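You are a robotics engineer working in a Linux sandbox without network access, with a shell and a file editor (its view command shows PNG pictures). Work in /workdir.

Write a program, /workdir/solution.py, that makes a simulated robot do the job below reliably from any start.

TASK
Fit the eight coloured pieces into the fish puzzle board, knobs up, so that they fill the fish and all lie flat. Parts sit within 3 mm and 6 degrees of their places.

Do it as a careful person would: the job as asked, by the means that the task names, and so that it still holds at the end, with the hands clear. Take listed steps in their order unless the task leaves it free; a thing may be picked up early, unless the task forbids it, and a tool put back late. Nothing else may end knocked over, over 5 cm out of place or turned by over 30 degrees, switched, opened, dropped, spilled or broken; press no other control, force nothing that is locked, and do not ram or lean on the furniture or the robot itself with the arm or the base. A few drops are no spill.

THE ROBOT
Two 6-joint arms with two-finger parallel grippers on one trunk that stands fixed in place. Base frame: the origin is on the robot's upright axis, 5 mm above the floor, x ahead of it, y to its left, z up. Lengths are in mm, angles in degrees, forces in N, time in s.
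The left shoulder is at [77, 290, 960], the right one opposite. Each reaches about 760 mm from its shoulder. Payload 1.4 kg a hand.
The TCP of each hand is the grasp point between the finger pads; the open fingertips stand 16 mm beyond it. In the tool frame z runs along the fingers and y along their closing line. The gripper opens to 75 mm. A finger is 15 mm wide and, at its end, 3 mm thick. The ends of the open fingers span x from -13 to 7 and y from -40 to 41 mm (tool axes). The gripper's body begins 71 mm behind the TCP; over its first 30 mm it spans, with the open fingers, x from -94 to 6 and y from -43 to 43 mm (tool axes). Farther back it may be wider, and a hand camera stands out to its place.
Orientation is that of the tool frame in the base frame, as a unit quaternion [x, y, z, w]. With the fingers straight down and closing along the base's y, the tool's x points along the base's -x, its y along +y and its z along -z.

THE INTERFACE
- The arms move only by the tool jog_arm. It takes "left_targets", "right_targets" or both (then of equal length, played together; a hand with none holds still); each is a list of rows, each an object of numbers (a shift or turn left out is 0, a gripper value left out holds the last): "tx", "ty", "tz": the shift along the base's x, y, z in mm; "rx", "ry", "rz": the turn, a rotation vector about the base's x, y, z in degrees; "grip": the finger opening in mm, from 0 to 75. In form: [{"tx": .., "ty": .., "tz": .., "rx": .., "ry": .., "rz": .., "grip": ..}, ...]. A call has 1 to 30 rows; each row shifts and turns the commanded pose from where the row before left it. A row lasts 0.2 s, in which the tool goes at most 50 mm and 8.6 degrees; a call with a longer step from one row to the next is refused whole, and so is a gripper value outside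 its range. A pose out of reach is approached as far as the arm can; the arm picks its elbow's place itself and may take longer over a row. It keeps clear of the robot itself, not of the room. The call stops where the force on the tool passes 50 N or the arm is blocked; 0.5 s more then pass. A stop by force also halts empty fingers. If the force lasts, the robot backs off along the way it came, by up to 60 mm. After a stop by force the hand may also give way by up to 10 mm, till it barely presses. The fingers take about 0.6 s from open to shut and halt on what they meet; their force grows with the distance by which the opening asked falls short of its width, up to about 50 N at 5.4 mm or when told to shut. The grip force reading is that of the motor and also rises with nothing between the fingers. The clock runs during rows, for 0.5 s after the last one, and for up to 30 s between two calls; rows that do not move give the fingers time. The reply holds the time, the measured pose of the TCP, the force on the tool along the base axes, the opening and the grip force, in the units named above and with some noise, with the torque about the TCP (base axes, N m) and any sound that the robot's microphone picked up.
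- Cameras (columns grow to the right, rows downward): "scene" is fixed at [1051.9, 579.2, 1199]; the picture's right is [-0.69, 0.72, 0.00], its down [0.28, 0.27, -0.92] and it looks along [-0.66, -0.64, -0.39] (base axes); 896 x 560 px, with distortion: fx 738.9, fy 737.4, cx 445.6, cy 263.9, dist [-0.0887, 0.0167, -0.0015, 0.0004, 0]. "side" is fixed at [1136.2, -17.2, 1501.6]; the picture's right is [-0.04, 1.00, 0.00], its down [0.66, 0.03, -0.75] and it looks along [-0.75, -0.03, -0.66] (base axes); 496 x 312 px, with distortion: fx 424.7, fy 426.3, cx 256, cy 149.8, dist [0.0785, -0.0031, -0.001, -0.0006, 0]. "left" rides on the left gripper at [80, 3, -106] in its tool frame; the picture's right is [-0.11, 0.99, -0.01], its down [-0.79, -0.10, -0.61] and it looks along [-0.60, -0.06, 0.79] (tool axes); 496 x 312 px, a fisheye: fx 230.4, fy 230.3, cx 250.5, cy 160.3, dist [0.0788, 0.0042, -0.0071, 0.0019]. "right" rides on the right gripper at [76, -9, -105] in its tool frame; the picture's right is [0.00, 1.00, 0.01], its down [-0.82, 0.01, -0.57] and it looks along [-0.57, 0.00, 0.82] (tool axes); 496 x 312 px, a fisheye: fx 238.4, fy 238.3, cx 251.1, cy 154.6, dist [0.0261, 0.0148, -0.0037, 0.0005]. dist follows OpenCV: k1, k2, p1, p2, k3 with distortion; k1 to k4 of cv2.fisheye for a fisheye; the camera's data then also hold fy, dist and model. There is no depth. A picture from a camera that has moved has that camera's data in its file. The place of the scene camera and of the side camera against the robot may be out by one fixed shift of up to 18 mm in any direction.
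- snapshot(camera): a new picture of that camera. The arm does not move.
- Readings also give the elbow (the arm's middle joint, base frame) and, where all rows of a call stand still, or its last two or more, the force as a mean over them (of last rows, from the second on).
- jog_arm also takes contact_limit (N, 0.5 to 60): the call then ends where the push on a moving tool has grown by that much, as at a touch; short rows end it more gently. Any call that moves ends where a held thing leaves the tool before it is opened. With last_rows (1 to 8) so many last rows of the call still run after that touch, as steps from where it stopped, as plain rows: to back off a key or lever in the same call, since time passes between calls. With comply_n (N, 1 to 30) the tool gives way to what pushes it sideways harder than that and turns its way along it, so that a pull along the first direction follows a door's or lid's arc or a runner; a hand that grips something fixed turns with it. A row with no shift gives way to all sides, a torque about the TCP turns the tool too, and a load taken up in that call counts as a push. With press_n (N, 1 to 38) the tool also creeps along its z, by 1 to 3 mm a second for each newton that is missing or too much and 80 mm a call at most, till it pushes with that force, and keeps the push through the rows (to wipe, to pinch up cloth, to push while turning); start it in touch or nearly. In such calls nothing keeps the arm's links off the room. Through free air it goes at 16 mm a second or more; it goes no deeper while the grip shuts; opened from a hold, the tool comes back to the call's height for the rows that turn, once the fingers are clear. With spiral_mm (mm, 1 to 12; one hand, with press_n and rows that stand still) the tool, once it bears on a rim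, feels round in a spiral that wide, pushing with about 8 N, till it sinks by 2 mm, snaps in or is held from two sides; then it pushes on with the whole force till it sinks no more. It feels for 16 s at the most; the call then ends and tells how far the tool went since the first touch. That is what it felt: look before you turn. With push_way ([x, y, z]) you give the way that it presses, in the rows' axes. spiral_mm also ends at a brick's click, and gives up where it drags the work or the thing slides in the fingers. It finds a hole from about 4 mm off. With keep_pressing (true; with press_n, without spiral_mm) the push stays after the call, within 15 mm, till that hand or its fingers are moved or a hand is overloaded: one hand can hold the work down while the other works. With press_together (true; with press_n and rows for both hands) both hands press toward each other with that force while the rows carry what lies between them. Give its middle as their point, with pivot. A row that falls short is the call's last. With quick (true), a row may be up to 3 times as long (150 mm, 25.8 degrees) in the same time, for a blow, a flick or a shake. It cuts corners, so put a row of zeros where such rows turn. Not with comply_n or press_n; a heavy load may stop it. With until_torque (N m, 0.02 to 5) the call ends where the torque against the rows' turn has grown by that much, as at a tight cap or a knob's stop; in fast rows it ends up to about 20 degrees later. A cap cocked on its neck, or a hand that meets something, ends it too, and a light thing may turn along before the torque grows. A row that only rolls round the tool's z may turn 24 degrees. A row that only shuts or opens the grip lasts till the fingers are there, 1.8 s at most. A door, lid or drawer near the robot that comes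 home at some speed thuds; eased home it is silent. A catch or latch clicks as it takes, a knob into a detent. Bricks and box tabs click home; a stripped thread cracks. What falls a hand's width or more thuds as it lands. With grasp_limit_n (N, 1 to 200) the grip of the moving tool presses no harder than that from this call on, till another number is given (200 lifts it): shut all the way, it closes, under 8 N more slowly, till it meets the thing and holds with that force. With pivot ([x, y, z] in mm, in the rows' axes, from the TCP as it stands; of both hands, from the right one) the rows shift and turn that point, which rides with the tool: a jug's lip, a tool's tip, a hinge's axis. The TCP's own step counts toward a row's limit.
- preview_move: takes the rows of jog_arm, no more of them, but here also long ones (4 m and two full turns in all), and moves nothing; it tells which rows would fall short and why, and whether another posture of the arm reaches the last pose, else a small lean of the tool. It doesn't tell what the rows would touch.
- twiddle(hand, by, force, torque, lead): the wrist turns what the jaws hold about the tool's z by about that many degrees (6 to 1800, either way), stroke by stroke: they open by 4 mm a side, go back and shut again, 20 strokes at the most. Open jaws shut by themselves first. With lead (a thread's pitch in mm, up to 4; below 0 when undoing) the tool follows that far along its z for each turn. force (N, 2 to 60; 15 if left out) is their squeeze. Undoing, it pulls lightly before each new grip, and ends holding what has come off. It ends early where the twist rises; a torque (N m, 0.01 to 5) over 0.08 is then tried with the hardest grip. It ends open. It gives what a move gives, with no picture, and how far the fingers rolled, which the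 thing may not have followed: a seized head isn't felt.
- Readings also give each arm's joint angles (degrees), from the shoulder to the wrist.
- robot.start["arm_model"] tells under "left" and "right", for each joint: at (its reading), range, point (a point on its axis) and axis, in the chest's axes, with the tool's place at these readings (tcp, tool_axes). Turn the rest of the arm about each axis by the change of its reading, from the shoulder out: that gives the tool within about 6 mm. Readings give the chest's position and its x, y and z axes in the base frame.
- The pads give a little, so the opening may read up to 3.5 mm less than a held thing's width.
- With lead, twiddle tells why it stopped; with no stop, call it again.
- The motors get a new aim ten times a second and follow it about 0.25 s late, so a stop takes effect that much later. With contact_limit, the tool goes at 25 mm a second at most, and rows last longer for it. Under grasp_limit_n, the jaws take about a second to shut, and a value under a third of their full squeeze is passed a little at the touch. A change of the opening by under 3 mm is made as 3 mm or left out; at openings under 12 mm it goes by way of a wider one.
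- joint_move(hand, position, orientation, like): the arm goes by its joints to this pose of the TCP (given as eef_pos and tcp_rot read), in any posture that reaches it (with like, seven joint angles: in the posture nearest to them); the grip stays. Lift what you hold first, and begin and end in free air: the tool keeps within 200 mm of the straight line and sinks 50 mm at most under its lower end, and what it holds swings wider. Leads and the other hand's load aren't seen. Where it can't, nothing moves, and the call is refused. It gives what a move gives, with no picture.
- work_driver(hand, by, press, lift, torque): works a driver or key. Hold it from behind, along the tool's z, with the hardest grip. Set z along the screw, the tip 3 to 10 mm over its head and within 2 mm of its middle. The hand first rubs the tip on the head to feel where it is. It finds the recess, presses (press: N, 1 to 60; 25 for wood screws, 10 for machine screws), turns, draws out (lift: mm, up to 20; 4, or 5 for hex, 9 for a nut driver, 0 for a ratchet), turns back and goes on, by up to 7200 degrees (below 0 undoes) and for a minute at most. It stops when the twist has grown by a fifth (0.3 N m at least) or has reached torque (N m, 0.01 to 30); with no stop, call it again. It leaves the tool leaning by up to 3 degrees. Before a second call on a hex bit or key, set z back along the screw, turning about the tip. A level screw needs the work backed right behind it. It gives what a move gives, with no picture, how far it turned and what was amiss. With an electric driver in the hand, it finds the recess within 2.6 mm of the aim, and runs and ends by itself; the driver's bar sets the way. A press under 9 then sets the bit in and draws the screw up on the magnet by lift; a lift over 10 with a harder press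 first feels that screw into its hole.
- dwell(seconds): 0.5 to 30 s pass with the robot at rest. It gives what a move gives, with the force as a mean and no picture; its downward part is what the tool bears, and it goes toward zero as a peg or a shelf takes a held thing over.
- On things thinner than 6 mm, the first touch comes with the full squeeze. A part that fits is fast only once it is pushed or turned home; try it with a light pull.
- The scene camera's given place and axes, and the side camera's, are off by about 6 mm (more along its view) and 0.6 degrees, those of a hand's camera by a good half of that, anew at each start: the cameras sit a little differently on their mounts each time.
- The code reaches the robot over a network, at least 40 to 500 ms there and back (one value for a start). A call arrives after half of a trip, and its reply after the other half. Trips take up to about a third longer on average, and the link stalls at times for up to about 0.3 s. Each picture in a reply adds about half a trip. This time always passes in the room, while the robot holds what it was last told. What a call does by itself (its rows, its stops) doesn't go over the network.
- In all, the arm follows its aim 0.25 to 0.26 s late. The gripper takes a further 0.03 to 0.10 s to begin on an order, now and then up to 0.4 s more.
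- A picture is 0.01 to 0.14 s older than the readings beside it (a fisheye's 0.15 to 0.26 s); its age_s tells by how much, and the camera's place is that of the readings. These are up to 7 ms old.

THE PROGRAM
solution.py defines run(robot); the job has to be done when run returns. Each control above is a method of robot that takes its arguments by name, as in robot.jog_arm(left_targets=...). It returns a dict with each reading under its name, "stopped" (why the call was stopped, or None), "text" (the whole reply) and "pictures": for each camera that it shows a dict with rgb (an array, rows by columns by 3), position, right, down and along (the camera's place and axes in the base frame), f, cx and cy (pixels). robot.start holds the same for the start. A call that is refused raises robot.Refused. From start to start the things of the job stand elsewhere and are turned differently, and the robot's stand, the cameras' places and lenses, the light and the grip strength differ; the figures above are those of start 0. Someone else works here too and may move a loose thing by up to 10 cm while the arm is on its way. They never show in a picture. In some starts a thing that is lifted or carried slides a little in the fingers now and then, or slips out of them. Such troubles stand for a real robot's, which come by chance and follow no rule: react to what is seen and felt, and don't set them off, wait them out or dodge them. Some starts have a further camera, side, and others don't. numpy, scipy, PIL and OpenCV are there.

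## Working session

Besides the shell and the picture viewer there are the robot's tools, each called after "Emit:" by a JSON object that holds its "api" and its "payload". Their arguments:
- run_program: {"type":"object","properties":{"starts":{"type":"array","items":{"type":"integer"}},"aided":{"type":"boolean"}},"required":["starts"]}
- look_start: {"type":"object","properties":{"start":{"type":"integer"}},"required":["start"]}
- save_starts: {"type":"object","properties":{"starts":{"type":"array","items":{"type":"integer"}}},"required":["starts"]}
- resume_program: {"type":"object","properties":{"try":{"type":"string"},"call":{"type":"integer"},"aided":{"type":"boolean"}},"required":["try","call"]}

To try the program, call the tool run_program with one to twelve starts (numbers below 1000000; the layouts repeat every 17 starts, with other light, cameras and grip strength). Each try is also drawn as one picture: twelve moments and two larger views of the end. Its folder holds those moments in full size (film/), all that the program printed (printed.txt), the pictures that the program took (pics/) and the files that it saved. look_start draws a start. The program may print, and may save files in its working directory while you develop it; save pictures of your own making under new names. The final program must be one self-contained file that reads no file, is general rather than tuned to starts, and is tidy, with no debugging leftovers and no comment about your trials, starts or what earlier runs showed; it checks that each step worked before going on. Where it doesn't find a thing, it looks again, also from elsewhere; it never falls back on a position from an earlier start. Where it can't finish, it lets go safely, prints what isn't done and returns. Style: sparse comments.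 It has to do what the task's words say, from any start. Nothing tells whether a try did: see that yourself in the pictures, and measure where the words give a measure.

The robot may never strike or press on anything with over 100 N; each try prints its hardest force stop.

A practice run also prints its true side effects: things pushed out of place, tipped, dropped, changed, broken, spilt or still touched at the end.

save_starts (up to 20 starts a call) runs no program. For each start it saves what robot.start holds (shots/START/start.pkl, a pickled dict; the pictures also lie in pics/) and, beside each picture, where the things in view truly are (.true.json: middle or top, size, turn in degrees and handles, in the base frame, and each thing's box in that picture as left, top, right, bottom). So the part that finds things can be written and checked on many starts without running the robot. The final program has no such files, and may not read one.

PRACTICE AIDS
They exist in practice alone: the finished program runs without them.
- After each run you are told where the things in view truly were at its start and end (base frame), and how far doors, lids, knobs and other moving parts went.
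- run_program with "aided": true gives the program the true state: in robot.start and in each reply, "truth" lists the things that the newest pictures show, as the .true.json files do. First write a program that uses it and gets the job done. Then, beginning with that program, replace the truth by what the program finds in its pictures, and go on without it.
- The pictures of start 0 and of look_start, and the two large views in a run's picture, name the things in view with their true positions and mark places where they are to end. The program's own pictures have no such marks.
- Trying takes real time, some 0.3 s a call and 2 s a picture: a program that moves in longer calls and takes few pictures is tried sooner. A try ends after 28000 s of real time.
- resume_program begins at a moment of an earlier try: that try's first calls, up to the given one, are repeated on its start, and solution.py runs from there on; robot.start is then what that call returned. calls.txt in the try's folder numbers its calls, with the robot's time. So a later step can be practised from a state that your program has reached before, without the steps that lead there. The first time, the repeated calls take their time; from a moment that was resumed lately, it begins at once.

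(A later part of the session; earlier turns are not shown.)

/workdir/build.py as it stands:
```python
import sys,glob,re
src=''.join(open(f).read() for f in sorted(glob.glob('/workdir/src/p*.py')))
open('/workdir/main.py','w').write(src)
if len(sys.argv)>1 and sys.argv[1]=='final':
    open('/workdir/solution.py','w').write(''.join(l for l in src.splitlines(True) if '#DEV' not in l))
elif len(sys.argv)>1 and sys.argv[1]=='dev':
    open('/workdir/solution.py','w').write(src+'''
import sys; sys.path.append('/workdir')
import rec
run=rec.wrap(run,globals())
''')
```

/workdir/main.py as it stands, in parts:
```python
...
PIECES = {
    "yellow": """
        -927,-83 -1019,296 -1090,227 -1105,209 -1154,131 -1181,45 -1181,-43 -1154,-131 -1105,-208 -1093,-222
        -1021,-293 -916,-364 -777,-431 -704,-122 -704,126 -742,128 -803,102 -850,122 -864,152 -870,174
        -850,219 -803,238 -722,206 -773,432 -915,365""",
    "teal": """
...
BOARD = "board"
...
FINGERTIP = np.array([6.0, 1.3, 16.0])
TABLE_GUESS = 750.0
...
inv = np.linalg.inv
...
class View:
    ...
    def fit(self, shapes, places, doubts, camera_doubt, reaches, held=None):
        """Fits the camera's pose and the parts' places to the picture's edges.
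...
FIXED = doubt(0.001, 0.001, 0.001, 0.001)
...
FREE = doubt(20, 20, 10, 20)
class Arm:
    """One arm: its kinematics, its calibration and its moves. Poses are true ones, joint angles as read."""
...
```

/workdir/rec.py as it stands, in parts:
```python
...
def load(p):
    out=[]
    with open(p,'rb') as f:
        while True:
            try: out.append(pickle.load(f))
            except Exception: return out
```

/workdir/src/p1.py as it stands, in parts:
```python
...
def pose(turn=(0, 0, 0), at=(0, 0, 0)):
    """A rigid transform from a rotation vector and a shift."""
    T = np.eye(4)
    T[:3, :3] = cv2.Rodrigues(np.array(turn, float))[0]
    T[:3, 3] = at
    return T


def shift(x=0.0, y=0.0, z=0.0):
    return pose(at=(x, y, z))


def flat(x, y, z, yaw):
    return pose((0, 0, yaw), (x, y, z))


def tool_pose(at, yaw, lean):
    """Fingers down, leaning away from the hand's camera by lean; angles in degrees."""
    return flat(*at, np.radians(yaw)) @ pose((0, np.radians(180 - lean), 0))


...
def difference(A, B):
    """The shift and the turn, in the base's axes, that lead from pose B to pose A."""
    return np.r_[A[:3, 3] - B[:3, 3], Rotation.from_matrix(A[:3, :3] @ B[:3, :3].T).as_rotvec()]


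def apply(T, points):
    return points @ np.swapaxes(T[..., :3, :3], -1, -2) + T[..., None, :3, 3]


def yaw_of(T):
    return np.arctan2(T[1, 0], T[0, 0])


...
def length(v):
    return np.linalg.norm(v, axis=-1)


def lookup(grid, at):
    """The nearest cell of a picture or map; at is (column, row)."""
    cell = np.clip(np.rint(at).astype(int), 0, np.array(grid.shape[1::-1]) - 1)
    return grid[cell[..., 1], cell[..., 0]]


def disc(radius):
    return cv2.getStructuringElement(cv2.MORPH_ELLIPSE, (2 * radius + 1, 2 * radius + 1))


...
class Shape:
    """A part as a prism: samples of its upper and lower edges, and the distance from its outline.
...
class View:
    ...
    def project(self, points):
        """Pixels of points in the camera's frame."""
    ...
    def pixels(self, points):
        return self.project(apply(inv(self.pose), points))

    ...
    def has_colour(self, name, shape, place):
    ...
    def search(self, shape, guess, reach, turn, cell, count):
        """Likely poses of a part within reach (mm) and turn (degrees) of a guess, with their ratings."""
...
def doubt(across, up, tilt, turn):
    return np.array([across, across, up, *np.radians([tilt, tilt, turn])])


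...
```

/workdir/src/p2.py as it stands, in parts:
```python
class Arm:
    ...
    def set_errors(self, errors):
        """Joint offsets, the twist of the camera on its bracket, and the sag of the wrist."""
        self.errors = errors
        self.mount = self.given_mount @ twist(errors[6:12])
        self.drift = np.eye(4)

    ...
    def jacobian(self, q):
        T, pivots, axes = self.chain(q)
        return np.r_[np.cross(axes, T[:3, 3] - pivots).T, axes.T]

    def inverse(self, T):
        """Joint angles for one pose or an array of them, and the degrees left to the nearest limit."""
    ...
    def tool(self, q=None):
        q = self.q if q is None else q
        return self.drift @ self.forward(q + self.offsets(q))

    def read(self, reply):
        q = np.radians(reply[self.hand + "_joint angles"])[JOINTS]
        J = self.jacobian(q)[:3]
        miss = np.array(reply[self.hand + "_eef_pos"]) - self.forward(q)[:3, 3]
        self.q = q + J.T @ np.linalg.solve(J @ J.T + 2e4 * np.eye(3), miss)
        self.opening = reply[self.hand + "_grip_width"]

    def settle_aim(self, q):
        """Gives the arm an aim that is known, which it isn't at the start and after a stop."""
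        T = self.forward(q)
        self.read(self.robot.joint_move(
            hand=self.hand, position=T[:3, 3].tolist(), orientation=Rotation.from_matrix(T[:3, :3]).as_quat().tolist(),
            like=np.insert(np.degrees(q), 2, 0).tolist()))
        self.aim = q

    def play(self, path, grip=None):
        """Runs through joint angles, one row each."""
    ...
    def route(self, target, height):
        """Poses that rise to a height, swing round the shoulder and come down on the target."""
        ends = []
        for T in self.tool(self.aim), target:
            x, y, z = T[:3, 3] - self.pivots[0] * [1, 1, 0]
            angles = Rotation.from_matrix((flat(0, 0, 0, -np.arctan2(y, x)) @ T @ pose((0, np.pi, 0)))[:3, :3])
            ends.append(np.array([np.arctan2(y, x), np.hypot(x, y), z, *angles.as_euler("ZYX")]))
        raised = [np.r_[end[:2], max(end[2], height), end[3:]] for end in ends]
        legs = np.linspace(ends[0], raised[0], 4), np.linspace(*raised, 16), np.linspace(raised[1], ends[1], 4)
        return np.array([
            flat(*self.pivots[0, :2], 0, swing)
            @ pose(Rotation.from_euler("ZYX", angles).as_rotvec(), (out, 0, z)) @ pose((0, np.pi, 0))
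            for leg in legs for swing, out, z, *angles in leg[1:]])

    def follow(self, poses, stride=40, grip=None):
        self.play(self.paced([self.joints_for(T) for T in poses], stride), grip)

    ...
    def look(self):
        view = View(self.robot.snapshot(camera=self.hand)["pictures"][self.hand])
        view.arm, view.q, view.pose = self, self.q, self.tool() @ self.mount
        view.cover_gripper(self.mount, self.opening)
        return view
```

```bash
cd /workdir && cat > src/p3.py <<'EOF'


def fingertips(opening):
    return (FINGERTIP + [0, opening / 2, 0]) * [[1, -1, 1], [1, 1, 1]]


def find_fingertips(views):
    """The pixels of both fingertips: the fingers stay dark while the background changes. None if unclear."""
    arm, zoom = views[0].arm, 4
    light = np.max([view.image.mean(2) for view in views], 0)
    light = cv2.resize(light, None, fx=zoom, fy=zoom, interpolation=cv2.INTER_CUBIC)
    found = []
    for tip in fingertips(arm.opening):
        inner = tip + [-8, 6 * np.sign(tip[1]), -45]
        expected, inner = (views[0].project(apply(inv(arm.mount), np.array([tip, inner]))) + 0.5) * zoom - 0.5
        near = cv2.circle(np.zeros(light.shape, np.uint8), np.rint(expected).astype(int), 30 * zoom, 1, -1) > 0
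        dark, bright = np.percentile(light[near], [2, 50])
        _, blobs, stats, _ = cv2.connectedComponentsWithStats((near & (light < (dark + bright) / 2)).astype(np.uint8))
        if len(stats) < 2 or bright < dark + 30:
            return None
        finger = np.argwhere(blobs == 1 + stats[1:, cv2.CC_STAT_AREA].argmax())[:, ::-1]
        out = finger @ (expected - inner) / length(expected - inner)
        found.append((finger[out > out.max() - 1.5 * zoom].mean(0) + 0.5) / zoom - 0.5)
    return np.array(found)


class Table:
    """What is known of the work: the parts' size and places, and the room around them."""

    CELL = 8
    CORNER = np.array([120, -760])
    CELLS = np.dstack(np.meshgrid(np.arange(95), np.arange(190))) * CELL + CORNER

    def __init__(self):
        self.z = TABLE_GUESS
        self.places = {}
        self.seated = set()
        self.bare = np.zeros(self.CELLS.shape[:2], bool)
        self.heights = np.full(self.bare.shape, 170.0)
        self.set_scale(1.0)

    def set_scale(self, scale):
        self.scale = scale
        self.shapes = {name: Shape(name, scale) for name in (BOARD, *PIECES)}

    def home(self, name):
        return self.places[BOARD] @ self.shapes[name].home

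    def sight_board(self, view):
        """The board's pose as one picture shows it, wherever it lies; None if it doesn't show."""
        shape, tries = self.shapes[BOARD], [(shift(450, 0, self.z), 420, 180, 5)]
        if BOARD in self.places:
            tries.insert(0, (self.places[BOARD], 70, 12, 3))
        for guess, reach, turn, cell in tries:
            for _, place in view.search(shape, guess, reach, turn, cell, 3):
                for reaches in (12, 10, 8, 6, 4), (6, 4, 3, 2, 2):
                    _, places, shares = view.fit(self.shapes, {BOARD: place}, {BOARD: FREE}, FIXED, reaches)
                    place = places[BOARD]
                if shares[BOARD] > 0.8:
                    return place
        return None

    def calibrate(self, arms, sightings, tips):
        """Solves for the arms' errors, the table's height and the parts' size. Returns each sighting's misfit."""
        board = self.places[BOARD]
        first = np.r_[board[:2, 3], TABLE_GUESS, yaw_of(board), 1.0, np.zeros(26)]
        arm_spread = np.r_[np.radians([1.8] * 6), doubt(3, 3, 0.4, 0.4), np.radians(1)]
        spread = np.r_[100, 100, 20, 1, 0.05, arm_spread, arm_spread]
        whitening = []
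        for view, seen in sightings:
            J = view.arm.jacobian(view.q)
            J[:3] += np.cross(J[3:].T, board[:3, 3] - view.arm.tool(view.q)[:3, 3]).T
            blur = doubt(0.4, 0.4, 0.15, 0.1) * max(1, length(seen[:3, 3]) / 280) ** 2
            whitening.append(inv(np.linalg.cholesky(J @ J.T * np.radians(0.15) ** 2 + np.diag(blur**2))))

        def misfits(x):
            x = first + x * spread
            for arm, errors in zip(arms, x[5:].reshape(2, -1)):
                arm.set_errors(errors)
            grow = np.diag([x[4]] * 3 + [1])
            return np.array([
                white @ difference(view.arm.tool(view.q) @ view.arm.mount @ grow @ seen @ inv(grow), flat(*x[:4]))
                for white, (view, seen) in zip(whitening, sightings)])

        def residuals(x):
            parts = [x, misfits(x).ravel()]
            for view, uv in tips:
                expected = view.project(apply(inv(view.arm.mount), fingertips(view.arm.opening)))
                parts.append((expected - uv).ravel() / 0.5)
            return np.concatenate(parts)

        x = least_squares(residuals, np.zeros(len(first)), loss="soft_l1", f_scale=2, max_nfev=25, ftol=1e-4).x
        solved = first + x * spread
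        self.places[BOARD], self.z = flat(*solved[:4]), solved[2]
        self.set_scale(solved[4])
        return length(misfits(x))

    def find_piece(self, name, views, around=None, reach=220, levels=(0.0,)):
        """The best match for a piece in some pictures, as (share of its edges, place)."""
        shape, best = self.shapes[name], (0.0, None)
        for view in views:
            below = view.pose[:2, 3] + view.pose[:2, 2] * (view.pose[2, 3] - self.z) * 0.8
            for level in levels:
                guess = shift(*(below if around is None else around), self.z + level)
                for rating, place in view.search(shape, guess, reach, 180, 2, 6):
                    if rating < 0.25 or not view.has_colour(name, shape, place):
                        continue
                    _, places, shares = view.fit(self.shapes, {name: place}, {name: doubt(5, 3, 0.7, 10)}, FIXED,
                                                 (4, 3, 2, 2))
                    if shares[name] > best[0]:
                        best = shares[name], flat(*place[:3, 3], yaw_of(places[name]))
            if best[0] > 0.85:
                break
        return best

    def footprint(self, name):
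        outline = (apply(self.places[name], self.shapes[name].corners @ np.eye(2, 3))[:, :2] - self.CORNER) / self.CELL
        return cv2.fillPoly(np.zeros(self.bare.shape, np.uint8), [np.rint(outline).astype(np.int32)], 1)

    def map_room(self, views):
        """Bounds the height of everything else: the air is free wherever the pale table shows through it."""
        levels = np.arange(0, 171, 10)
        free = np.zeros((len(levels), *self.bare.shape), bool)
        for view in views:
            lit = view.image[(view.blind == 0) & (view.image.min(2) >= np.percentile(view.image.min(2), 80))]
            balanced = view.image / np.median(lit, 0)
            pale = ((balanced.min(2) > 0.76 * balanced.max(2)) & (balanced.min(2) > 0.33)).astype(np.uint8)
            for name, place in self.places.items():
                shape = self.shapes[name]
                uv = view.pixels(apply(place, np.r_[shape.upper, shape.lower, [[0, 0, shape.knob_top or 0]]]))
                hull = cv2.convexHull(np.rint(uv).astype(np.int32))
                cv2.polylines(cv2.fillConvexPoly(pale, hull, 1), [hull], True, 1, 7)
            pale = cv2.morphologyEx(pale, cv2.MORPH_OPEN, disc(1))
            pale = cv2.morphologyEx(pale, cv2.MORPH_CLOSE, disc(4)) > view.blind
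            for layer, level in zip(free, levels):
                layer |= lookup(pale, view.pixels(self.CELLS @ np.eye(2, 3) + [0, 0, self.z + level]))
        free[-1] = True
        _, patches = cv2.connectedComponents(cv2.erode(free[0].astype(np.uint8), disc(1)))
        self.bare = patches == lookup(patches, (self.places[BOARD][:2, 3] - self.CORNER) / self.CELL)
        top = cv2.convexHull(np.argwhere(self.bare)[:, ::-1].astype(np.int32))
        top = cv2.erode(cv2.fillConvexPoly(np.zeros(self.bare.shape, np.uint8), top, 1), disc(2))
        heights = cv2.morphologyEx((levels[free.argmax(0)] * top).astype(np.uint8), cv2.MORPH_OPEN, disc(2))
        self.heights = cv2.GaussianBlur(cv2.dilate(heights, disc(1)).astype(float), (0, 0), 0.8)
EOF
cat > src/p4.py <<'EOF'


class Job:
    def __init__(self, robot):
        self.robot = robot
        self.arms = [Arm(robot, "left"), Arm(robot, "right")]
        self.table = Table()

    def high_pose(self, arm, x, y, lean, yaw=0):
        return tool_pose((x, arm.side * y, self.table.z + 215), arm.side * yaw, lean)

    def park(self, arm):
        arm.follow(arm.route(self.high_pose(arm, 260, 420, 5, 25), self.table.z + 215))

    def survey(self, arm):
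        views = []
        for x, y, lean in (310, 430, -5), (310, 240, -5), (310, 60, -2), (440, 60, 10), (470, 240, 7), (460, 430, 7):
            arm.follow(arm.route(self.high_pose(arm, x, y, lean), 0))
            views.append(arm.look())
        return views

    def board_views(self, arm, count):
        """Looks at the board from postures that differ as much as can be."""
        table, centre = self.table, self.table.places[BOARD][:3, 3]
        draws = np.random.default_rng(0).uniform([-250, -300, 125, -140, -20], [80, 300, 230, 140, 35], (3000, 5))
        draws = draws[draws[:, 2] > np.interp(length(draws[:, :2]), [100, 220], [125, 205])]
        poses = np.array([tool_pose(centre + d[:3], *d[3:]) for d in draws])
        q, slack = arm.inverse(poses)
        seen = apply(inv(poses @ arm.mount), centre[None])[:, 0]
        bearing = seen[:, :2] / length(seen)[:, None]
        good = (slack > 8) & (length((bearing - [0, -0.15]) / [0.4, 0.2]) < 1) & (seen[:, 2] > 0)
        good &= (poses[:, 0, 3] > 300) & (arm.side * poses[:, 1, 3] > -150) & (abs(q[:, 5]) < 1.5)
        q, poses, chosen = q[good] * [2, 2, 1, 1, 1, 0.5], poses[good], []
        apart = length(q - arm.q * [2, 2, 1, 1, 1, 0.5])
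        for _ in range(min(count, len(q))):
            chosen.append(apart.argmax())
            apart = np.minimum(apart, length(q - q[chosen[-1]]))
        views = []
        for i in sorted(chosen, key=lambda i: q[i, 5]):
            try:
                arm.follow(arm.route(poses[i], max(poses[i, 2, 3], arm.tool()[2, 3])))
                views.append(arm.look())
            except Trouble as trouble:
                trace(trouble) #DEV
        return views

    def get_bearings(self):
        table, views, sightings = self.table, {}, []

        def sight(new):
            for view in new:
                place = table.sight_board(view)
                trace('sight', view.arm.hand, None if place is None else place[:3, 3]) #DEV
                if place is not None:
                    table.places.setdefault(BOARD, flat(*place[:2, 3], table.z, yaw_of(place)))
                    seen = inv(view.pose) @ place
                    seen[:3, 3] /= table.scale
                    sightings.append((view, seen))

        for arm in self.arms:
            arm.settle_aim(arm.q)
        for arm in self.arms:
            self.park(arm)
        for arm in self.arms:
            views[arm] = self.survey(arm)
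            self.park(arm)
        for arm in self.arms[::-1]:
            sight(views[arm])
        misfit = table.calibrate(self.arms, sightings, [])
        trace('first', table.z, table.scale, table.places[BOARD][:3, 3], misfit) #DEV
        tips = []
        for arm in self.arms:
            more = self.board_views(arm, 6)
            self.park(arm)
            sight(more)
            views[arm] += more
            uv = find_fingertips(views[arm])
            if uv is not None:
                tips.append((views[arm][0], uv))
        misfit = table.calibrate(self.arms, sightings, tips)
        trace('second', table.z, table.scale, table.places[BOARD][:3, 3], misfit) #DEV
        self.dbg = views, sightings, tips #DEV


def run(robot):
    job = Job(robot)
    job.get_bearings()
    print(job.table.z, job.table.scale * 280, job.table.places[BOARD][:3, 3])
    rng = np.random.default_rng(1)
    band = np.radians([.3, 1.6, .8, .6, .6, .7])
    arm = job.arms[1]
    c = job.table.places[BOARD][:3, 3]
    arm.follow(arm.route(tool_pose((min(c[0], 470), -200, c[2] + 90), 10, 10), 0))
    q0 = arm.q
    arm.play([arm.q])
    for i in range(50):
        dq = np.radians(rng.choice([.1, .2, .4, .8], 6)) * np.sign(rng.normal(size=6) - np.degrees(arm.q - q0) / 2)
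        A = np.sign(dq) * band * rng.uniform(1.0, 2.0, 6) * [1.5, .9, 1, 1, 1.1, 1] + 1.5 * dq
        q = arm.q
        arm.play([q + A, q + dq])
        keep(kind='nudge', q=q, A=A, dq=dq, got=arm.q - q) #DEV
EOF
python build.py dev
```

```text
(no output)
```

Emit:
{"api": "run_program", "payload": {"starts": [0], "aided": true}}

```text
start 0: the program ran to its end; ended at 87 s after 51 calls; force stops 0; side effects: none; picture: runs/011_start0/film.png
truly, at the start (base frame, mm): fish puzzle board middle [557.0, -109.0, 756.0], turned -92.0 degrees; yellow puzzle piece middle [578.0, -299.0, 759.0], turned 102.0 degrees; teal puzzle piece middle [366.0, 190.0, 759.0], turned 99.0 degrees; white puzzle piece middle [460.0, -390.0, 759.0], turned -103.0 degrees; orange puzzle piece middle [400.0, -216.0, 759.0], turned 137.0 degrees; blue puzzle piece middle [595.0, -397.0, 759.0], turned 28.0 degrees; red puzzle piece middle [403.0, -3.0, 759.0], turned 174.0 degrees; green puzzle piece middle [441.0, 158.0, 759.0], turned -64.0 degrees; purple puzzle piece middle [518.0, 373.0, 759.0], turned 160.0 degrees; flat table carton first short flap middle [651.0, 200.0, 814.0], turned to -0.0 degrees (shut 0.0, open 110.0); flat table carton back long flap middle [635.0, 274.0, 818.0], turned to -0.0 degrees (shut 0.0, open 110.0); flat table carton front long flap middle [687.0, 267.0, 818.0], turned to -0.0 degrees (shut 0.0, open 110.0)
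truly, at the end (base frame, mm): fish puzzle board middle [557.0, -109.0, 756.0], turned -92.0 degrees; yellow puzzle piece middle [578.0, -299.0, 759.0], turned 102.0 degrees; teal puzzle piece middle [366.0, 190.0, 759.0], turned 99.0 degrees; white puzzle piece middle [460.0, -390.0, 759.0], turned -103.0 degrees; orange puzzle piece middle [400.0, -216.0, 759.0], turned 137.0 degrees; blue puzzle piece middle [595.0, -397.0, 759.0], turned 28.0 degrees; red puzzle piece middle [403.0, -3.0, 759.0], turned 174.0 degrees; green puzzle piece middle [441.0, 158.0, 759.0], turned -64.0 degrees; purple puzzle piece middle [518.0, 373.0, 759.0], turned 160.0 degrees; flat table carton first short flap middle [651.0, 200.0, 814.0], turned to -0.0 degrees (shut 0.0, open 110.0); flat table carton back long flap middle [635.0, 274.0, 818.0], turned to -0.0 degrees (shut 0.0, open 110.0); flat table carton front long flap middle [687.0, 267.0, 818.0], turned to -0.0 degrees (shut 0.0, open 110.0); flat table carton middle [661.0, 270.0, 778.0], turned 82.0 degrees; carving wrapped in paper middle [802.0, -150.0, 760.0], turned 178.0 degrees; dark red pen middle [730.0, 272.0, 752.0], turned 82.0 degrees; flat table carton second short flap middle [671.0, 340.0, 814.0], turned to -0.0 degrees (shut 0.0, open 110.0)
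truly, parts that move: flat table carton first short flap turns from 0 (shut) to 110 (open) degrees: -0 at the start, -0 to -0 on the way, -0 at the end; flat table carton back long flap turns from 0 (shut) to 110 (open) degrees: -0 at the start, -0 to -0 on the way, -0 at the end; flat table carton front long flap turns from 0 (shut) to 110 (open) degrees: -0 at the start, -0 to -0 on the way, -0 at the end; tall table carton first short flap turns from 0 (shut) to 110 (open) degrees: -0 at the start, -0 to -0 on the way, -0 at the end; flat table carton second short flap turns from 0 (shut) to 110 (open) degrees: -0 at the start, -0 to -0 on the way, -0 at the end; tall table carton back long flap turns from 0 (shut) to 110 (open) degrees: -0 at the start, -0 to -0 on the way, -0 at the end; tall table carton front long flap turns from 0 (shut) to 110 (open) degrees: -0 at the start, -0 to -0 on the way, -0 at the end
~^^^
  File "solution.py", line 761, in run
    job.get_bearings()
    ~~~~~~~~~~~~~~~~^^
  File "solution.py", line 748, in get_bearings
    self.park(arm)
    ~~~~~~~~~^^^^^
  File "solution.py", line 687, in park
    arm.follow(arm.route(self.high_pose(arm, 260, 420, 5, 25), self.table.z + 215))
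    ~~~~~~~~~~^^^^^^^^^^^^^^^^^^^^^^^^^^^^^^^^^^^^^^^^^^^^^^^^^^^^^^^^^^^^^^^^^^^^^
  File "solution.py", line 522, in follow
    self.play(self.paced([self.joints_for(T) for T in poses], stride), grip)
                          ~~~~~~~~~~~~~~~^^^
  File "solution.py", line 496, in joints_for
    raise Trouble(f"out of the {self.hand} arm's reach")
<run_path>.Trouble: out of the right arm's reach

calls 51 clock 86.4 real 68 cpu 6
```

```bash
cd /workdir && cat runs/011_start0/trace.txt | tail -22 && python - <<'EOF'
import re
s=open('src/p2.py').read()
a=s.index('        legs = np.linspace(ends[0]'); b=s.index('    def follow')
s=s[:a]+'''        legs = np.linspace(ends[0], raised[0], 5), np.linspace(*raised, 16), np.linspace(raised[1], ends[1], 5)
        poses = []
        for swing, out, z, *angles in np.concatenate([leg[1:] for leg in legs])[:-1]:
            radial = flat(*self.pivots[0, :2], 0, swing)
            T = radial @ pose(Rotation.from_euler("ZYX", angles).as_rotvec(), (out, 0, z)) @ pose((0, np.pi, 0))
            poses.append(T - np.arange(0, 200, 3)[:, None, None] * np.outer(radial[:, 0], np.eye(4)[3]))
        poses = np.array(poses)
        drawn_in = (self.inverse(inv(self.drift) @ poses)[1] > 4).argmax(1)
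        return np.array([*poses[np.arange(len(poses)), drawn_in], target])

'''+s[b:]
open('src/p2.py','w').write(s)
s=open('src/p4.py').read()
a=s.index('    def survey'); b=s.index('    def board_views')
s=s[:a]+'''    def survey(self, arm, stations):
        views = []
        for station in stations:
            arm.follow(arm.route(self.high_pose(arm, *station), self.table.z + 215))
            views.append(arm.look())
        return views

'''+s[b:]
s=s.replace('''        for arm in self.arms:
            views[arm] = self.survey(arm)
''','''        for arm in self.arms:
            views[arm] = self.survey(arm, NEAR_STATIONS)
''').replace('more = self.board_views(arm, 6)','more = self.survey(arm, FAR_STATIONS) + self.board_views(arm, 6)')
s=s.replace('''

class Job:''','''

NEAR_STATIONS = (320, 60, 0), (310, 240, -5), (310, 430, -5)
FAR_STATIONS = (450, 430, 7), (470, 240, 7), (440, 60, 12)


class Job:''')
open('src/p4.py','w').write(s)
EOF
python build.py dev; python -c "
import rec
C=rec.load('runs/011_start0/calls.pkl')
for c in C[1:2]: print(c[1],c[2]['text'][:900])"
```

```text
[39] sight left [ 571.88 -125.87  742.88]
[39] sight left [ 561.2  -119.02  742.26]
[39] sight left [ 567.98 -114.05  749.66]
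Traceback (most recent call last):
  File "/workdir/rec.py", line 20, in go
    try: run(R)
         ~~~^^^
  File "solution.py", line 761, in run
    job.get_bearings()
    ~~~~~~~~~~~~~~~~^^
  File "solution.py", line 748, in get_bearings
    self.park(arm)
    ~~~~~~~~~^^^^^
  File "solution.py", line 687, in park
    arm.follow(arm.route(self.high_pose(arm, 260, 420, 5, 25), self.table.z + 215))
    ~~~~~~~~~~^^^^^^^^^^^^^^^^^^^^^^^^^^^^^^^^^^^^^^^^^^^^^^^^^^^^^^^^^^^^^^^^^^^^^
  File "solution.py", line 522, in follow
    self.play(self.paced([self.joints_for(T) for T in poses], stride), grip)
                          ~~~~~~~~~~~~~~~^^^
  File "solution.py", line 496, in joints_for
    raise Trouble(f"out of the {self.hand} arm's reach")
<run_path>.Trouble: out of the right arm's reach
{'hand': 'left', 'position': [307.82504809101135, 123.55647923010694, 998.613931785785], 'orientation': [0.005422637434926367, 0.9999698256178862, -0.005154958502864353, -0.0020902774498146267], 'like': [30.95277767914418, 15.312092214681755, 0.0, 83.00401321347219, 81.59350493453903, 89.37177728850303, 30.307121406697362]} clock: 1.3
left_eef_pos: [307.7, 123.3, 998.6]
left_tcp_rot: [0.005, 1.0, -0.005, -0.002]
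left_force: [0.5, -0.3, 0.6]
left_torque: [0.0, 0.03, -0.02]
left_grip_width: 75.2
left_finger_force: 0.1
left_joint angles: [30.9, 15.3, 0.0, 83.0, 81.6, 89.4, 30.3]
left_elbow: [137.1, 254.0, 1214.9]
right_eef_pos: [302.2, -135.5, 964.6]
right_tcp_rot: [-0.005, 1.0, 0.005, -0.003]
right_force: [0.0, -0.2, -0.3]
right_torque: [0.0, -0.02, 0.02]
right_grip_width: 75.2
right_finger_force: 0.0
right_joint angles: [29.6, 12.7, 0.0, 94.0, 73.3, 89.3, 28.9]
right_elbow: [128.0, -261.0, 1217.9]
chest position: [0.2, -0.0, 960.1]
chest axes: [[1.0, 0.0, 0.0], [0.0, 1.0, 0.0], [0.0, 0.0, 1.0]]
```

Emit:
{"api": "run_program", "payload": {"starts": [0,1,4,15,16,27], "aided": true}}

```text
start 0: the program ran to its end; ended at 145 s after 104 calls; force stops 0; side effects: none; picture: runs/012_start0/film.png
truly, at the start (base frame, mm): fish puzzle board middle [557.0, -109.0, 756.0], turned -92.0 degrees; yellow puzzle piece middle [578.0, -299.0, 759.0], turned 102.0 degrees; teal puzzle piece middle [366.0, 190.0, 759.0], turned 99.0 degrees; white puzzle piece middle [460.0, -390.0, 759.0], turned -103.0 degrees; orange puzzle piece middle [400.0, -216.0, 759.0], turned 137.0 degrees; blue puzzle piece middle [595.0, -397.0, 759.0], turned 28.0 degrees; red puzzle piece middle [403.0, -3.0, 759.0], turned 174.0 degrees; green puzzle piece middle [441.0, 158.0, 759.0], turned -64.0 degrees; purple puzzle piece middle [518.0, 373.0, 759.0], turned 160.0 degrees; flat table carton first short flap middle [651.0, 200.0, 814.0], turned to -0.0 degrees (shut 0.0, open 110.0); flat table carton back long flap middle [635.0, 274.0, 818.0], turned to -0.0 degrees (shut 0.0, open 110.0); flat table carton front long flap middle [687.0, 267.0, 818.0], turned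 to -0.0 degrees (shut 0.0, open 110.0)
truly, at the end (base frame, mm): fish puzzle board middle [557.0, -109.0, 756.0], turned -92.0 degrees; yellow puzzle piece middle [578.0, -299.0, 759.0], turned 102.0 degrees; teal puzzle piece middle [366.0, 190.0, 759.0], turned 99.0 degrees; white puzzle piece middle [460.0, -390.0, 759.0], turned -103.0 degrees; orange puzzle piece middle [400.0, -216.0, 759.0], turned 137.0 degrees; blue puzzle piece middle [595.0, -397.0, 759.0], turned 28.0 degrees; red puzzle piece middle [403.0, -3.0, 759.0], turned 174.0 degrees; green puzzle piece middle [441.0, 158.0, 759.0], turned -64.0 degrees; purple puzzle piece middle [518.0, 373.0, 759.0], turned 160.0 degrees; carving wrapped in paper middle [802.0, -150.0, 760.0], turned 178.0 degrees; pale pink wrapping sheet middle [818.0, -266.0, 750.0], its own corners [[943.0, -327.0, 747.0], [922.0, -172.0, 758.0], [694.0, -205.0, 753.0], [714.0, -358.0, 751.0]], 100% lying open; pale pink wrapping sheet middle [843.0, -303.0, 758.0], its own corners [[918.0, -421.0, 758.0], [924.0, -192.0, 772.0], [766.0, -186.0, 773.0], [761.0, -415.0, 745.0]], 100% lying open; flat table carton first short flap middle [651.0, 200.0, 814.0], turned to -0.0 degrees (shut 0.0, open 110.0); tall table carton first short flap middle [673.0, 500.0, 892.0], turned to -0.0 degrees (shut 0.0, open 110.0); flat table carton back long flap middle [635.0, 274.0, 818.0], turned to -0.0 degrees (shut 0.0, open 110.0); flat table carton second short flap middle [671.0, 340.0, 814.0], turned to -0.0 degrees (shut 0.0, open 110.0)
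truly, parts that move: flat table carton first short flap turns from 0 (shut) to 110 (open) degrees: -0 at the start, -0 to -0 on the way, -0 at the end; flat table carton back long flap turns from 0 (shut) to 110 (open) degrees: -0 at the start, -0 to -0 on the way, -0 at the end; flat table carton front long flap turns from 0 (shut) to 110 (open) degrees: -0 at the start, -0 to -0 on the way, -0 at the end; tall table carton first short flap turns from 0 (shut) to 110 (open) degrees: -0 at the start, -0 to -0 on the way, -0 at the end; flat table carton second short flap turns from 0 (shut) to 110 (open) degrees: -0 at the start, -0 to -0 on the way, -0 at the end; tall table carton back long flap turns from 0 (shut) to 110 (open) degrees: -0 at the start, -0 to -0 on the way, -0 at the end; tall table carton front long flap turns from 0 (shut) to 110 (open) degrees: -0 at the start, -0 to -0 on the way, -0 at the end
739.03699904675 267.45935695759226 [ 557.   -130.09  739.04]
Traceback (most recent call last):
  File "/workdir/rec.py", line 20, in go
    try: run(R)
         ~~~^^^
  File "solution.py", line 782, in run
    arm.play([q + A, q + dq])
    ~~~~~~~~^^^^^^^^^^^^^^^^^
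  File "solution.py", line 486, in play
    reply = self.robot.jog_arm(**{self.hand + "_targets": rows})
  File "/workdir/rec.py", line 10, in call
    try: r=getattr(s._r,name)(**kw)
           ~~~~~~~~~~~~~~~~~~^^^^^^
Refused: row 1 steps farther than a row can; nothing moved

calls 104 clock 145.0 real 103 cpu 6

start 1: the program ran to its end; ended at 168 s after 108 calls; force stops 0; side effects: none; picture: runs/012_start1/film.png
truly, at the start (base frame, mm): fish puzzle board middle [497.0, -185.0, 766.0], turned -75.0 degrees; yellow puzzle piece middle [339.0, -226.0, 770.0], turned -47.0 degrees; teal puzzle piece middle [459.0, 176.0, 770.0], turned 24.0 degrees; white puzzle piece middle [484.0, -475.0, 770.0], turned 1.0 degrees; orange puzzle piece middle [453.0, 41.0, 770.0], turned -168.0 degrees; blue puzzle piece middle [590.0, -488.0, 770.0], turned 99.0 degrees; red puzzle piece middle [407.0, -400.0, 770.0], turned 93.0 degrees; green puzzle piece middle [604.0, 24.0, 770.0], turned -171.0 degrees; purple puzzle piece middle [521.0, 275.0, 770.0], turned 17.0 degrees; flat table carton first short flap middle [639.0, 128.0, 820.0], turned to -0.0 degrees (shut 0.0, open 110.0); flat table carton back long flap middle [628.0, 199.0, 825.0], turned to -0.0 degrees (shut 0.0, open 110.0); flat table carton front long flap middle [676.0, 189.0, 825.0], turned to -0.0 degrees (shut 0.0, open 110.0); flat table carton middle [652.0, 194.0, 787.0], turned 79.0 degrees; flat table carton second short flap middle [665.0, 260.0, 820.0], turned to -0.0 degrees (shut 0.0, open 110.0)
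truly, at the end (base frame, mm): fish puzzle board middle [497.0, -185.0, 766.0], turned -75.0 degrees; yellow puzzle piece middle [339.0, -226.0, 770.0], turned -47.0 degrees; teal puzzle piece middle [459.0, 176.0, 770.0], turned 24.0 degrees; white puzzle piece middle [484.0, -475.0, 770.0], turned 1.0 degrees; orange puzzle piece middle [453.0, 41.0, 770.0], turned -168.0 degrees; blue puzzle piece middle [590.0, -488.0, 770.0], turned 99.0 degrees; red puzzle piece middle [407.0, -400.0, 770.0], turned 93.0 degrees; green puzzle piece middle [604.0, 24.0, 770.0], turned -171.0 degrees; purple puzzle piece middle [521.0, 275.0, 770.0], turned 17.0 degrees; carving wrapped in paper middle [773.0, -233.0, 771.0], turned 175.0 degrees; pale pink wrapping sheet middle [783.0, -349.0, 760.0], its own corners [[905.0, -416.0, 757.0], [892.0, -260.0, 768.0], [662.0, -282.0, 763.0], [675.0, -436.0, 761.0]], 100% lying open; flat table carton first short flap middle [639.0, 128.0, 820.0], turned to -0.0 degrees (shut 0.0, open 110.0); pale pink wrapping sheet middle [805.0, -379.0, 769.0], its own corners [[872.0, -502.0, 769.0], [894.0, -273.0, 781.0], [736.0, -258.0, 786.0], [716.0, -485.0, 755.0]], 100% lying open; tall table carton back long flap middle [657.0, 418.0, 899.0], turned to -0.0 degrees (shut 0.0, open 110.0); tall table carton first short flap middle [665.0, 365.0, 895.0], turned to -0.0 degrees (shut 0.0, open 110.0); flat table carton back long flap middle [628.0, 199.0, 825.0], turned to -0.0 degrees (shut 0.0, open 110.0)
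truly, parts that move: flat table carton first short flap turns from 0 (shut) to 110 (open) degrees: -0 at the start, -0 to -0 on the way, -0 at the end; flat table carton back long flap turns from 0 (shut) to 110 (open) degrees: -0 at the start, -0 to -0 on the way, -0 at the end; flat table carton front long flap turns from 0 (shut) to 110 (open) degrees: -0 at the start, -0 to -0 on the way, -0 at the end; flat table carton second short flap turns from 0 (shut) to 110 (open) degrees: -0 at the start, -0 to -0 on the way, -0 at the end; tall table carton back long flap turns from 0 (shut) to 110 (open) degrees: -0 at the start, -0 to -0 on the way, -0 at the end; tall table carton first short flap turns from 0 (shut) to 110 (open) degrees: -0 at the start, -0 to -0 on the way, -0 at the end; tall table carton front long flap turns from 0 (shut) to 110 (open) degrees: -0 at the start, -0 to -0 on the way, -0 at the end
753.4424733028991 278.47232723721544 [ 504.11 -191.6   753.44]
calls 108 clock 168.3 real 114 cpu 5

start 4: the program ran to its end; ended at 154 s after 108 calls; force stops 0; side effects: none; picture: runs/012_start4/film.png
truly, at the start (base frame, mm): fish puzzle board middle [365.0, -179.0, 758.0], turned -7.0 degrees; yellow puzzle piece middle [224.0, -419.0, 762.0], turned -85.0 degrees; teal puzzle piece middle [408.0, 164.0, 762.0], turned 6.0 degrees; white puzzle piece middle [442.0, -421.0, 762.0], turned 69.0 degrees; orange puzzle piece middle [396.0, 311.0, 762.0], turned -72.0 degrees; blue puzzle piece middle [317.0, 49.0, 762.0], turned -79.0 degrees; red puzzle piece middle [250.0, -345.0, 762.0], turned 89.0 degrees; green puzzle piece middle [508.0, 26.0, 762.0], turned 101.0 degrees; purple puzzle piece middle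 [327.0, -449.0, 762.0], turned -126.0 degrees; tall table carton first short flap middle [618.0, 444.0, 881.0], turned to -0.0 degrees (shut 0.0, open 110.0); flat table carton back long flap middle [541.0, 205.0, 815.0], turned to -0.0 degrees (shut 0.0, open 110.0); flat table carton second short flap middle [584.0, 260.0, 810.0], turned to -0.0 degrees (shut 0.0, open 110.0); tall table carton back long flap middle [646.0, 487.0, 886.0], turned to -0.0 degrees (shut 0.0, open 110.0); tall table carton front long flap middle [667.0, 430.0, 886.0], turned to -0.0 degrees (shut 0.0, open 110.0); flat table carton front long flap middle [587.0, 190.0, 815.0], turned to -0.0 degrees (shut 0.0, open 110.0); flat table carton middle [564.0, 197.0, 778.0], turned 72.0 degrees
truly, at the end (base frame, mm): fish puzzle board middle [365.0, -179.0, 758.0], turned -7.0 degrees; yellow puzzle piece middle [224.0, -419.0, 762.0], turned -85.0 degrees; teal puzzle piece middle [408.0, 164.0, 762.0], turned 6.0 degrees; white puzzle piece middle [442.0, -421.0, 762.0], turned 69.0 degrees; orange puzzle piece middle [396.0, 311.0, 762.0], turned -72.0 degrees; blue puzzle piece middle [317.0, 49.0, 762.0], turned -79.0 degrees; red puzzle piece middle [250.0, -345.0, 762.0], turned 89.0 degrees; green puzzle piece middle [508.0, 26.0, 762.0], turned 101.0 degrees; purple puzzle piece middle [327.0, -449.0, 762.0], turned -126.0 degrees; carving wrapped in paper middle [634.0, -240.0, 763.0], turned 168.0 degrees; pale pink wrapping sheet middle [630.0, -357.0, 752.0], its own corners [[744.0, -438.0, 748.0], [749.0, -281.0, 759.0], [518.0, -277.0, 755.0], [512.0, -431.0, 753.0]], 100% lying open; tall table carton first short flap middle [618.0, 444.0, 881.0], turned to -0.0 degrees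 (shut 0.0, open 110.0); pale pink wrapping sheet middle [649.0, -397.0, 760.0], its own corners [[705.0, -526.0, 759.0], [747.0, -300.0, 774.0], [592.0, -270.0, 775.0], [551.0, -495.0, 747.0]], 100% lying open; tall table carton back long flap middle [646.0, 487.0, 886.0], turned to -0.0 degrees (shut 0.0, open 110.0); flat table carton first short flap middle [544.0, 135.0, 810.0], turned to -0.0 degrees (shut 0.0, open 110.0); flat table carton back long flap middle [541.0, 205.0, 815.0], turned to -0.0 degrees (shut 0.0, open 110.0)
truly, parts that move: tall table carton first short flap turns from 0 (shut) to 110 (open) degrees: -0 at the start, -0 to -0 on the way, -0 at the end; flat table carton back long flap turns from 0 (shut) to 110 (open) degrees: -0 at the start, -0 to -0 on the way, -0 at the end; flat table carton second short flap turns from 0 (shut) to 110 (open) degrees: -0 at the start, -0 to -0 on the way, -0 at the end; tall table carton back long flap turns from 0 (shut) to 110 (open) degrees: -0 at the start, -0 to -0 on the way, -0 at the end; tall table carton front long flap turns from 0 (shut) to 110 (open) degrees: -0 at the start, -0 to -0 on the way, -0 at the end; flat table carton front long flap turns from 0 (shut) to 110 (open) degrees: -0 at the start, -0 to -0 on the way, -0 at the end; flat table carton first short flap turns from 0 (shut) to 110 (open) degrees: -0 at the start, -0 to -0 on the way, -0 at the end
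737.9989236700045 294.8411372994754 [ 371.22 -181.13  738.  ]
calls 108 clock 154.0 real 111 cpu 7

start 15: the program ran to its end; ended at 172 s after 103 calls; force stops 0; side effects: none; picture: runs/012_start15/film.png
truly, at the start (base frame, mm): fish puzzle board middle [540.0, -268.0, 752.0], turned 101.0 degrees; yellow puzzle piece middle [452.0, 240.0, 755.0], turned 57.0 degrees; teal puzzle piece middle [571.0, 4.0, 755.0], turned 117.0 degrees; white puzzle piece middle [409.0, -475.0, 755.0], turned -147.0 degrees; orange puzzle piece middle [371.0, 64.0, 755.0], turned 145.0 degrees; blue puzzle piece middle [655.0, -488.0, 755.0], turned 123.0 degrees; red puzzle piece middle [371.0, -113.0, 755.0], turned 175.0 degrees; green puzzle piece middle [522.0, -493.0, 755.0], turned 140.0 degrees; purple puzzle piece middle [351.0, 301.0, 755.0], turned 52.0 degrees; flat table carton first short flap middle [607.0, 124.0, 805.0], turned to -0.0 degrees (shut 0.0, open 110.0); flat table carton back long flap middle [590.0, 192.0, 809.0], turned to -0.0 degrees (shut 0.0, open 110.0); flat table carton front long flap middle [638.0, 187.0, 809.0], turned to -0.0 degrees (shut 0.0, open 110.0); flat table carton middle [614.0, 190.0, 771.0], turned 84.0 degrees
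truly, at the end (base frame, mm): fish puzzle board middle [540.0, -268.0, 752.0], turned 101.0 degrees; yellow puzzle piece middle [452.0, 240.0, 755.0], turned 57.0 degrees; teal puzzle piece middle [571.0, 4.0, 755.0], turned 117.0 degrees; white puzzle piece middle [409.0, -475.0, 755.0], turned -147.0 degrees; orange puzzle piece middle [371.0, 64.0, 755.0], turned 145.0 degrees; blue puzzle piece middle [655.0, -488.0, 755.0], turned 123.0 degrees; red puzzle piece middle [371.0, -113.0, 755.0], turned 175.0 degrees; green puzzle piece middle [522.0, -493.0, 755.0], turned 140.0 degrees; purple puzzle piece middle [351.0, 301.0, 755.0], turned 52.0 degrees; flat table carton first short flap middle [607.0, 124.0, 805.0], turned to -0.0 degrees (shut 0.0, open 110.0); carving wrapped in paper middle [772.0, -225.0, 757.0], turned 180.0 degrees; flat table carton back long flap middle [590.0, 192.0, 809.0], turned to -0.0 degrees (shut 0.0, open 110.0); pale pink wrapping sheet middle [792.0, -340.0, 745.0], its own corners [[919.0, -396.0, 742.0], [893.0, -241.0, 753.0], [666.0, -284.0, 748.0], [692.0, -436.0, 746.0]], 100% lying open; tall table carton back long flap middle [642.0, 446.0, 900.0], turned to -0.0 degrees (shut 0.0, open 110.0); tall table carton first short flap middle [642.0, 387.0, 895.0], turned to -0.0 degrees (shut 0.0, open 110.0); flat table carton middle [614.0, 190.0, 771.0], turned 84.0 degrees
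truly, parts that move: flat table carton first short flap turns from 0 (shut) to 110 (open) degrees: -0 at the start, -0 to -0 on the way, -0 at the end; flat table carton back long flap turns from 0 (shut) to 110 (open) degrees: -0 at the start, -0 to -0 on the way, -0 at the end; flat table carton front long flap turns from 0 (shut) to 110 (open) degrees: -0 at the start, -0 to -0 on the way, -0 at the end; tall table carton back long flap turns from 0 (shut) to 110 (open) degrees: -0 at the start, -0 to -0 on the way, -0 at the end; tall table carton first short flap turns from 0 (shut) to 110 (open) degrees: -0 at the start, -0 to -0 on the way, -0 at the end; tall table carton front long flap turns from 0 (shut) to 110 (open) degrees: -0 at the start, -0 to -0 on the way, -0 at the end; tall table carton second short flap turns from 0 (shut) to 110 (open) degrees: -0 at the start, -0 to -0 on the way, -0 at the end; flat table carton second short flap turns from 0 (shut) to 110 (open) degrees: -0 at the start, -0 to -0 on the way, -0 at the end
732.7937858071971 290.54932529359826 [ 534.07 -282.9   732.79]
Traceback (most recent call last):
  File "/workdir/rec.py", line 20, in go
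    try: run(R)
         ~~~^^^
  File "solution.py", line 782, in run
    arm.play([q + A, q + dq])
    ~~~~~~~~^^^^^^^^^^^^^^^^^
  File "solution.py", line 486, in play
    reply = self.robot.jog_arm(**{self.hand + "_targets": rows})
  File "/workdir/rec.py", line 10, in call
    try: r=getattr(s._r,name)(**kw)
           ~~~~~~~~~~~~~~~~~~^^^^^^
Refused: row 1 steps farther than a row can; nothing moved

calls 103 clock 172.0 real 113 cpu 5

start 16: the program ran to its end; ended at 184 s after 103 calls; force stops 0; side effects: none; picture: runs/012_start16/film.png
truly, at the start (base frame, mm): fish puzzle board middle [563.0, -115.0, 763.0], turned -82.0 degrees; yellow puzzle piece middle [646.0, -432.0, 767.0], turned -3.0 degrees; teal puzzle piece middle [392.0, -50.0, 767.0], turned 12.0 degrees; white puzzle piece middle [406.0, -182.0, 767.0], turned -164.0 degrees; orange puzzle piece middle [475.0, -434.0, 767.0], turned -38.0 degrees; blue puzzle piece middle [526.0, 164.0, 767.0], turned 173.0 degrees; red puzzle piece middle [387.0, 134.0, 767.0], turned 106.0 degrees; green puzzle piece middle [396.0, 258.0, 767.0], turned -32.0 degrees; purple puzzle piece middle [605.0, -320.0, 767.0], turned 175.0 degrees; tall table carton back long flap middle [628.0, 476.0, 906.0], turned to -0.0 degrees (shut 0.0, open 110.0); tall table carton first short flap middle [666.0, 433.0, 901.0], turned to -0.0 degrees (shut 0.0, open 110.0); flat table carton back long flap middle [616.0, 237.0, 824.0], turned to -0.0 degrees (shut 0.0, open 110.0); flat table carton second short flap middle [648.0, 305.0, 819.0], turned to -0.0 degrees (shut 0.0, open 110.0); tall table carton middle [661.0, 480.0, 825.0], turned 96.0 degrees; tall table carton front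 long flap middle [695.0, 483.0, 906.0], turned to -0.0 degrees (shut 0.0, open 110.0); flat table carton middle [641.0, 235.0, 784.0], turned 85.0 degrees
truly, at the end (base frame, mm): fish puzzle board middle [563.0, -115.0, 763.0], turned -82.0 degrees; yellow puzzle piece middle [646.0, -432.0, 767.0], turned -3.0 degrees; teal puzzle piece middle [392.0, -50.0, 767.0], turned 12.0 degrees; white puzzle piece middle [406.0, -182.0, 767.0], turned -164.0 degrees; orange puzzle piece middle [475.0, -434.0, 767.0], turned -38.0 degrees; blue puzzle piece middle [526.0, 164.0, 767.0], turned 173.0 degrees; red puzzle piece middle [387.0, 134.0, 767.0], turned 106.0 degrees; green puzzle piece middle [396.0, 258.0, 767.0], turned -32.0 degrees; purple puzzle piece middle [605.0, -320.0, 767.0], turned 175.0 degrees; carving wrapped in paper middle [804.0, -177.0, 768.0], turned -179.0 degrees; tall table carton back long flap middle [628.0, 476.0, 906.0], turned to -0.0 degrees (shut 0.0, open 110.0); pale pink wrapping sheet middle [825.0, -292.0, 757.0], its own corners [[953.0, -347.0, 753.0], [925.0, -193.0, 764.0], [698.0, -238.0, 760.0], [726.0, -390.0, 757.0]], 100% lying open; flat table carton first short flap middle [635.0, 166.0, 819.0], turned to -0.0 degrees (shut 0.0, open 110.0); tall table carton first short flap middle [666.0, 433.0, 901.0], turned to -0.0 degrees (shut 0.0, open 110.0); pale pink wrapping sheet middle [849.0, -318.0, 765.0], its own corners [[928.0, -434.0, 767.0], [927.0, -204.0, 776.0], [769.0, -204.0, 781.0], [771.0, -433.0, 753.0]], 100% lying open; flat table carton back long flap middle [616.0, 237.0, 824.0], turned to -0.0 degrees (shut 0.0, open 110.0)
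truly, parts that move: tall table carton back long flap turns from 0 (shut) to 110 (open) degrees: -0 at the start, -0 to -0 on the way, -0 at the end; tall table carton first short flap turns from 0 (shut) to 110 (open) degrees: -0 at the start, -0 to -0 on the way, -0 at the end; flat table carton back long flap turns from 0 (shut) to 110 (open) degrees: -0 at the start, -0 to -0 on the way, -0 at the end; flat table carton second short flap turns from 0 (shut) to 110 (open) degrees: -0 at the start, -0 to -0 on the way, -0 at the end; tall table carton front long flap turns from 0 (shut) to 110 (open) degrees: -0 at the start, -0 to -0 on the way, -0 at the end; flat table carton first short flap turns from 0 (shut) to 110 (open) degrees: -0 at the start, -0 to -0 on the way, -0 at the end; flat table carton front long flap turns from 0 (shut) to 110 (open) degrees: -0 at the start, -0 to -0 on the way, -0 at the end
748.3927329293567 292.78537650898016 [ 562.91 -110.45  748.39]
Traceback (most recent call last):
  File "/workdir/rec.py", line 20, in go
    try: run(R)
         ~~~^^^
  File "solution.py", line 782, in run
    arm.play([q + A, q + dq])
    ~~~~~~~~^^^^^^^^^^^^^^^^^
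  File "solution.py", line 486, in play
    reply = self.robot.jog_arm(**{self.hand + "_targets": rows})
  File "/workdir/rec.py", line 10, in call
    try: r=getattr(s._r,name)(**kw)
           ~~~~~~~~~~~~~~~~~~^^^^^^
Refused: row 1 steps farther than a row can; nothing moved

calls 103 clock 182.9 real 121 cpu 5

start 27: the program ran to its end; ended at 169 s after 108 calls; force stops 0; side effects: none; picture: runs/012_start27/film.png
truly, at the start (base frame, mm): fish puzzle board middle [458.0, -154.0, 758.0], turned 16.0 degrees; yellow puzzle piece middle [578.0, -340.0, 761.0], turned 112.0 degrees; teal puzzle piece middle [368.0, 172.0, 761.0], turned 167.0 degrees; white puzzle piece middle [552.0, -427.0, 761.0], turned 157.0 degrees; orange puzzle piece middle [425.0, 397.0, 761.0], turned -43.0 degrees; blue puzzle piece middle [417.0, -429.0, 761.0], turned 147.0 degrees; red puzzle piece middle [376.0, -354.0, 761.0], turned 109.0 degrees; green puzzle piece middle [562.0, 81.0, 761.0], turned 17.0 degrees; purple puzzle piece middle [426.0, 96.0, 761.0], turned -14.0 degrees; flat table carton first short flap middle [595.0, 173.0, 815.0], turned to -0.0 degrees (shut 0.0, open 110.0); flat table carton back long flap middle [579.0, 246.0, 820.0], turned to -0.0 degrees (shut 0.0, open 110.0); flat table carton front long flap middle [630.0, 239.0, 820.0], turned to -0.0 degrees (shut 0.0, open 110.0); flat table carton middle [605.0, 242.0, 780.0], turned 82.0 degrees; flat table carton second short flap middle [614.0, 312.0, 815.0], turned to -0.0 degrees (shut 0.0, open 110.0); tall table carton first short flap middle [618.0, 404.0, 883.0], turned to -0.0 degrees (shut 0.0, open 110.0); tall table carton back long flap middle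 [587.0, 446.0, 888.0], turned to -0.0 degrees (shut 0.0, open 110.0)
truly, at the end (base frame, mm): fish puzzle board middle [458.0, -154.0, 758.0], turned 16.0 degrees; yellow puzzle piece middle [578.0, -340.0, 761.0], turned 112.0 degrees; teal puzzle piece middle [368.0, 172.0, 761.0], turned 167.0 degrees; white puzzle piece middle [552.0, -427.0, 761.0], turned 157.0 degrees; orange puzzle piece middle [425.0, 397.0, 761.0], turned -43.0 degrees; blue puzzle piece middle [417.0, -429.0, 761.0], turned 147.0 degrees; red puzzle piece middle [376.0, -354.0, 761.0], turned 109.0 degrees; green puzzle piece middle [562.0, 81.0, 761.0], turned 17.0 degrees; purple puzzle piece middle [426.0, 96.0, 761.0], turned -14.0 degrees; carving wrapped in paper middle [750.0, -177.0, 762.0], turned 178.0 degrees; tall table carton back long flap middle [587.0, 446.0, 888.0], turned to -0.0 degrees (shut 0.0, open 110.0); pale pink wrapping sheet middle [766.0, -292.0, 753.0], its own corners [[892.0, -352.0, 749.0], [870.0, -197.0, 760.0], [642.0, -232.0, 756.0], [663.0, -386.0, 753.0]], 100% lying open; tall table carton first short flap middle [618.0, 404.0, 883.0], turned to -0.0 degrees (shut 0.0, open 110.0); pale pink wrapping sheet middle [789.0, -320.0, 761.0], its own corners [[864.0, -439.0, 763.0], [871.0, -209.0, 772.0], [713.0, -203.0, 777.0], [707.0, -431.0, 749.0]], 100% lying open; flat table carton back long flap middle [579.0, 246.0, 820.0], turned to -0.0 degrees (shut 0.0, open 110.0); tall table carton middle [617.0, 446.0, 814.0], turned 91.0 degrees
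truly, parts that move: flat table carton first short flap turns from 0 (shut) to 110 (open) degrees: -0 at the start, -0 to -0 on the way, -0 at the end; flat table carton back long flap turns from 0 (shut) to 110 (open) degrees: -0 at the start, -0 to -0 on the way, -0 at the end; flat table carton front long flap turns from 0 (shut) to 110 (open) degrees: -0 at the start, -0 to -0 on the way, -0 at the end; flat table carton second short flap turns from 0 (shut) to 110 (open) degrees: -0 at the start, -0 to -0 on the way, -0 at the end; tall table carton first short flap turns from 0 (shut) to 110 (open) degrees: -0 at the start, -0 to -0 on the way, -0 at the end; tall table carton back long flap turns from 0 (shut) to 110 (open) degrees: -0 at the start, -0 to -0 on the way, -0 at the end; tall table carton front long flap turns from 0 (shut) to 110 (open) degrees: -0 at the start, -0 to -0 on the way, -0 at the end
748.0813111189891 260.22089887820914 [ 466.44 -148.76  748.08]
calls 108 clock 169.4 real 117 cpu 7
```

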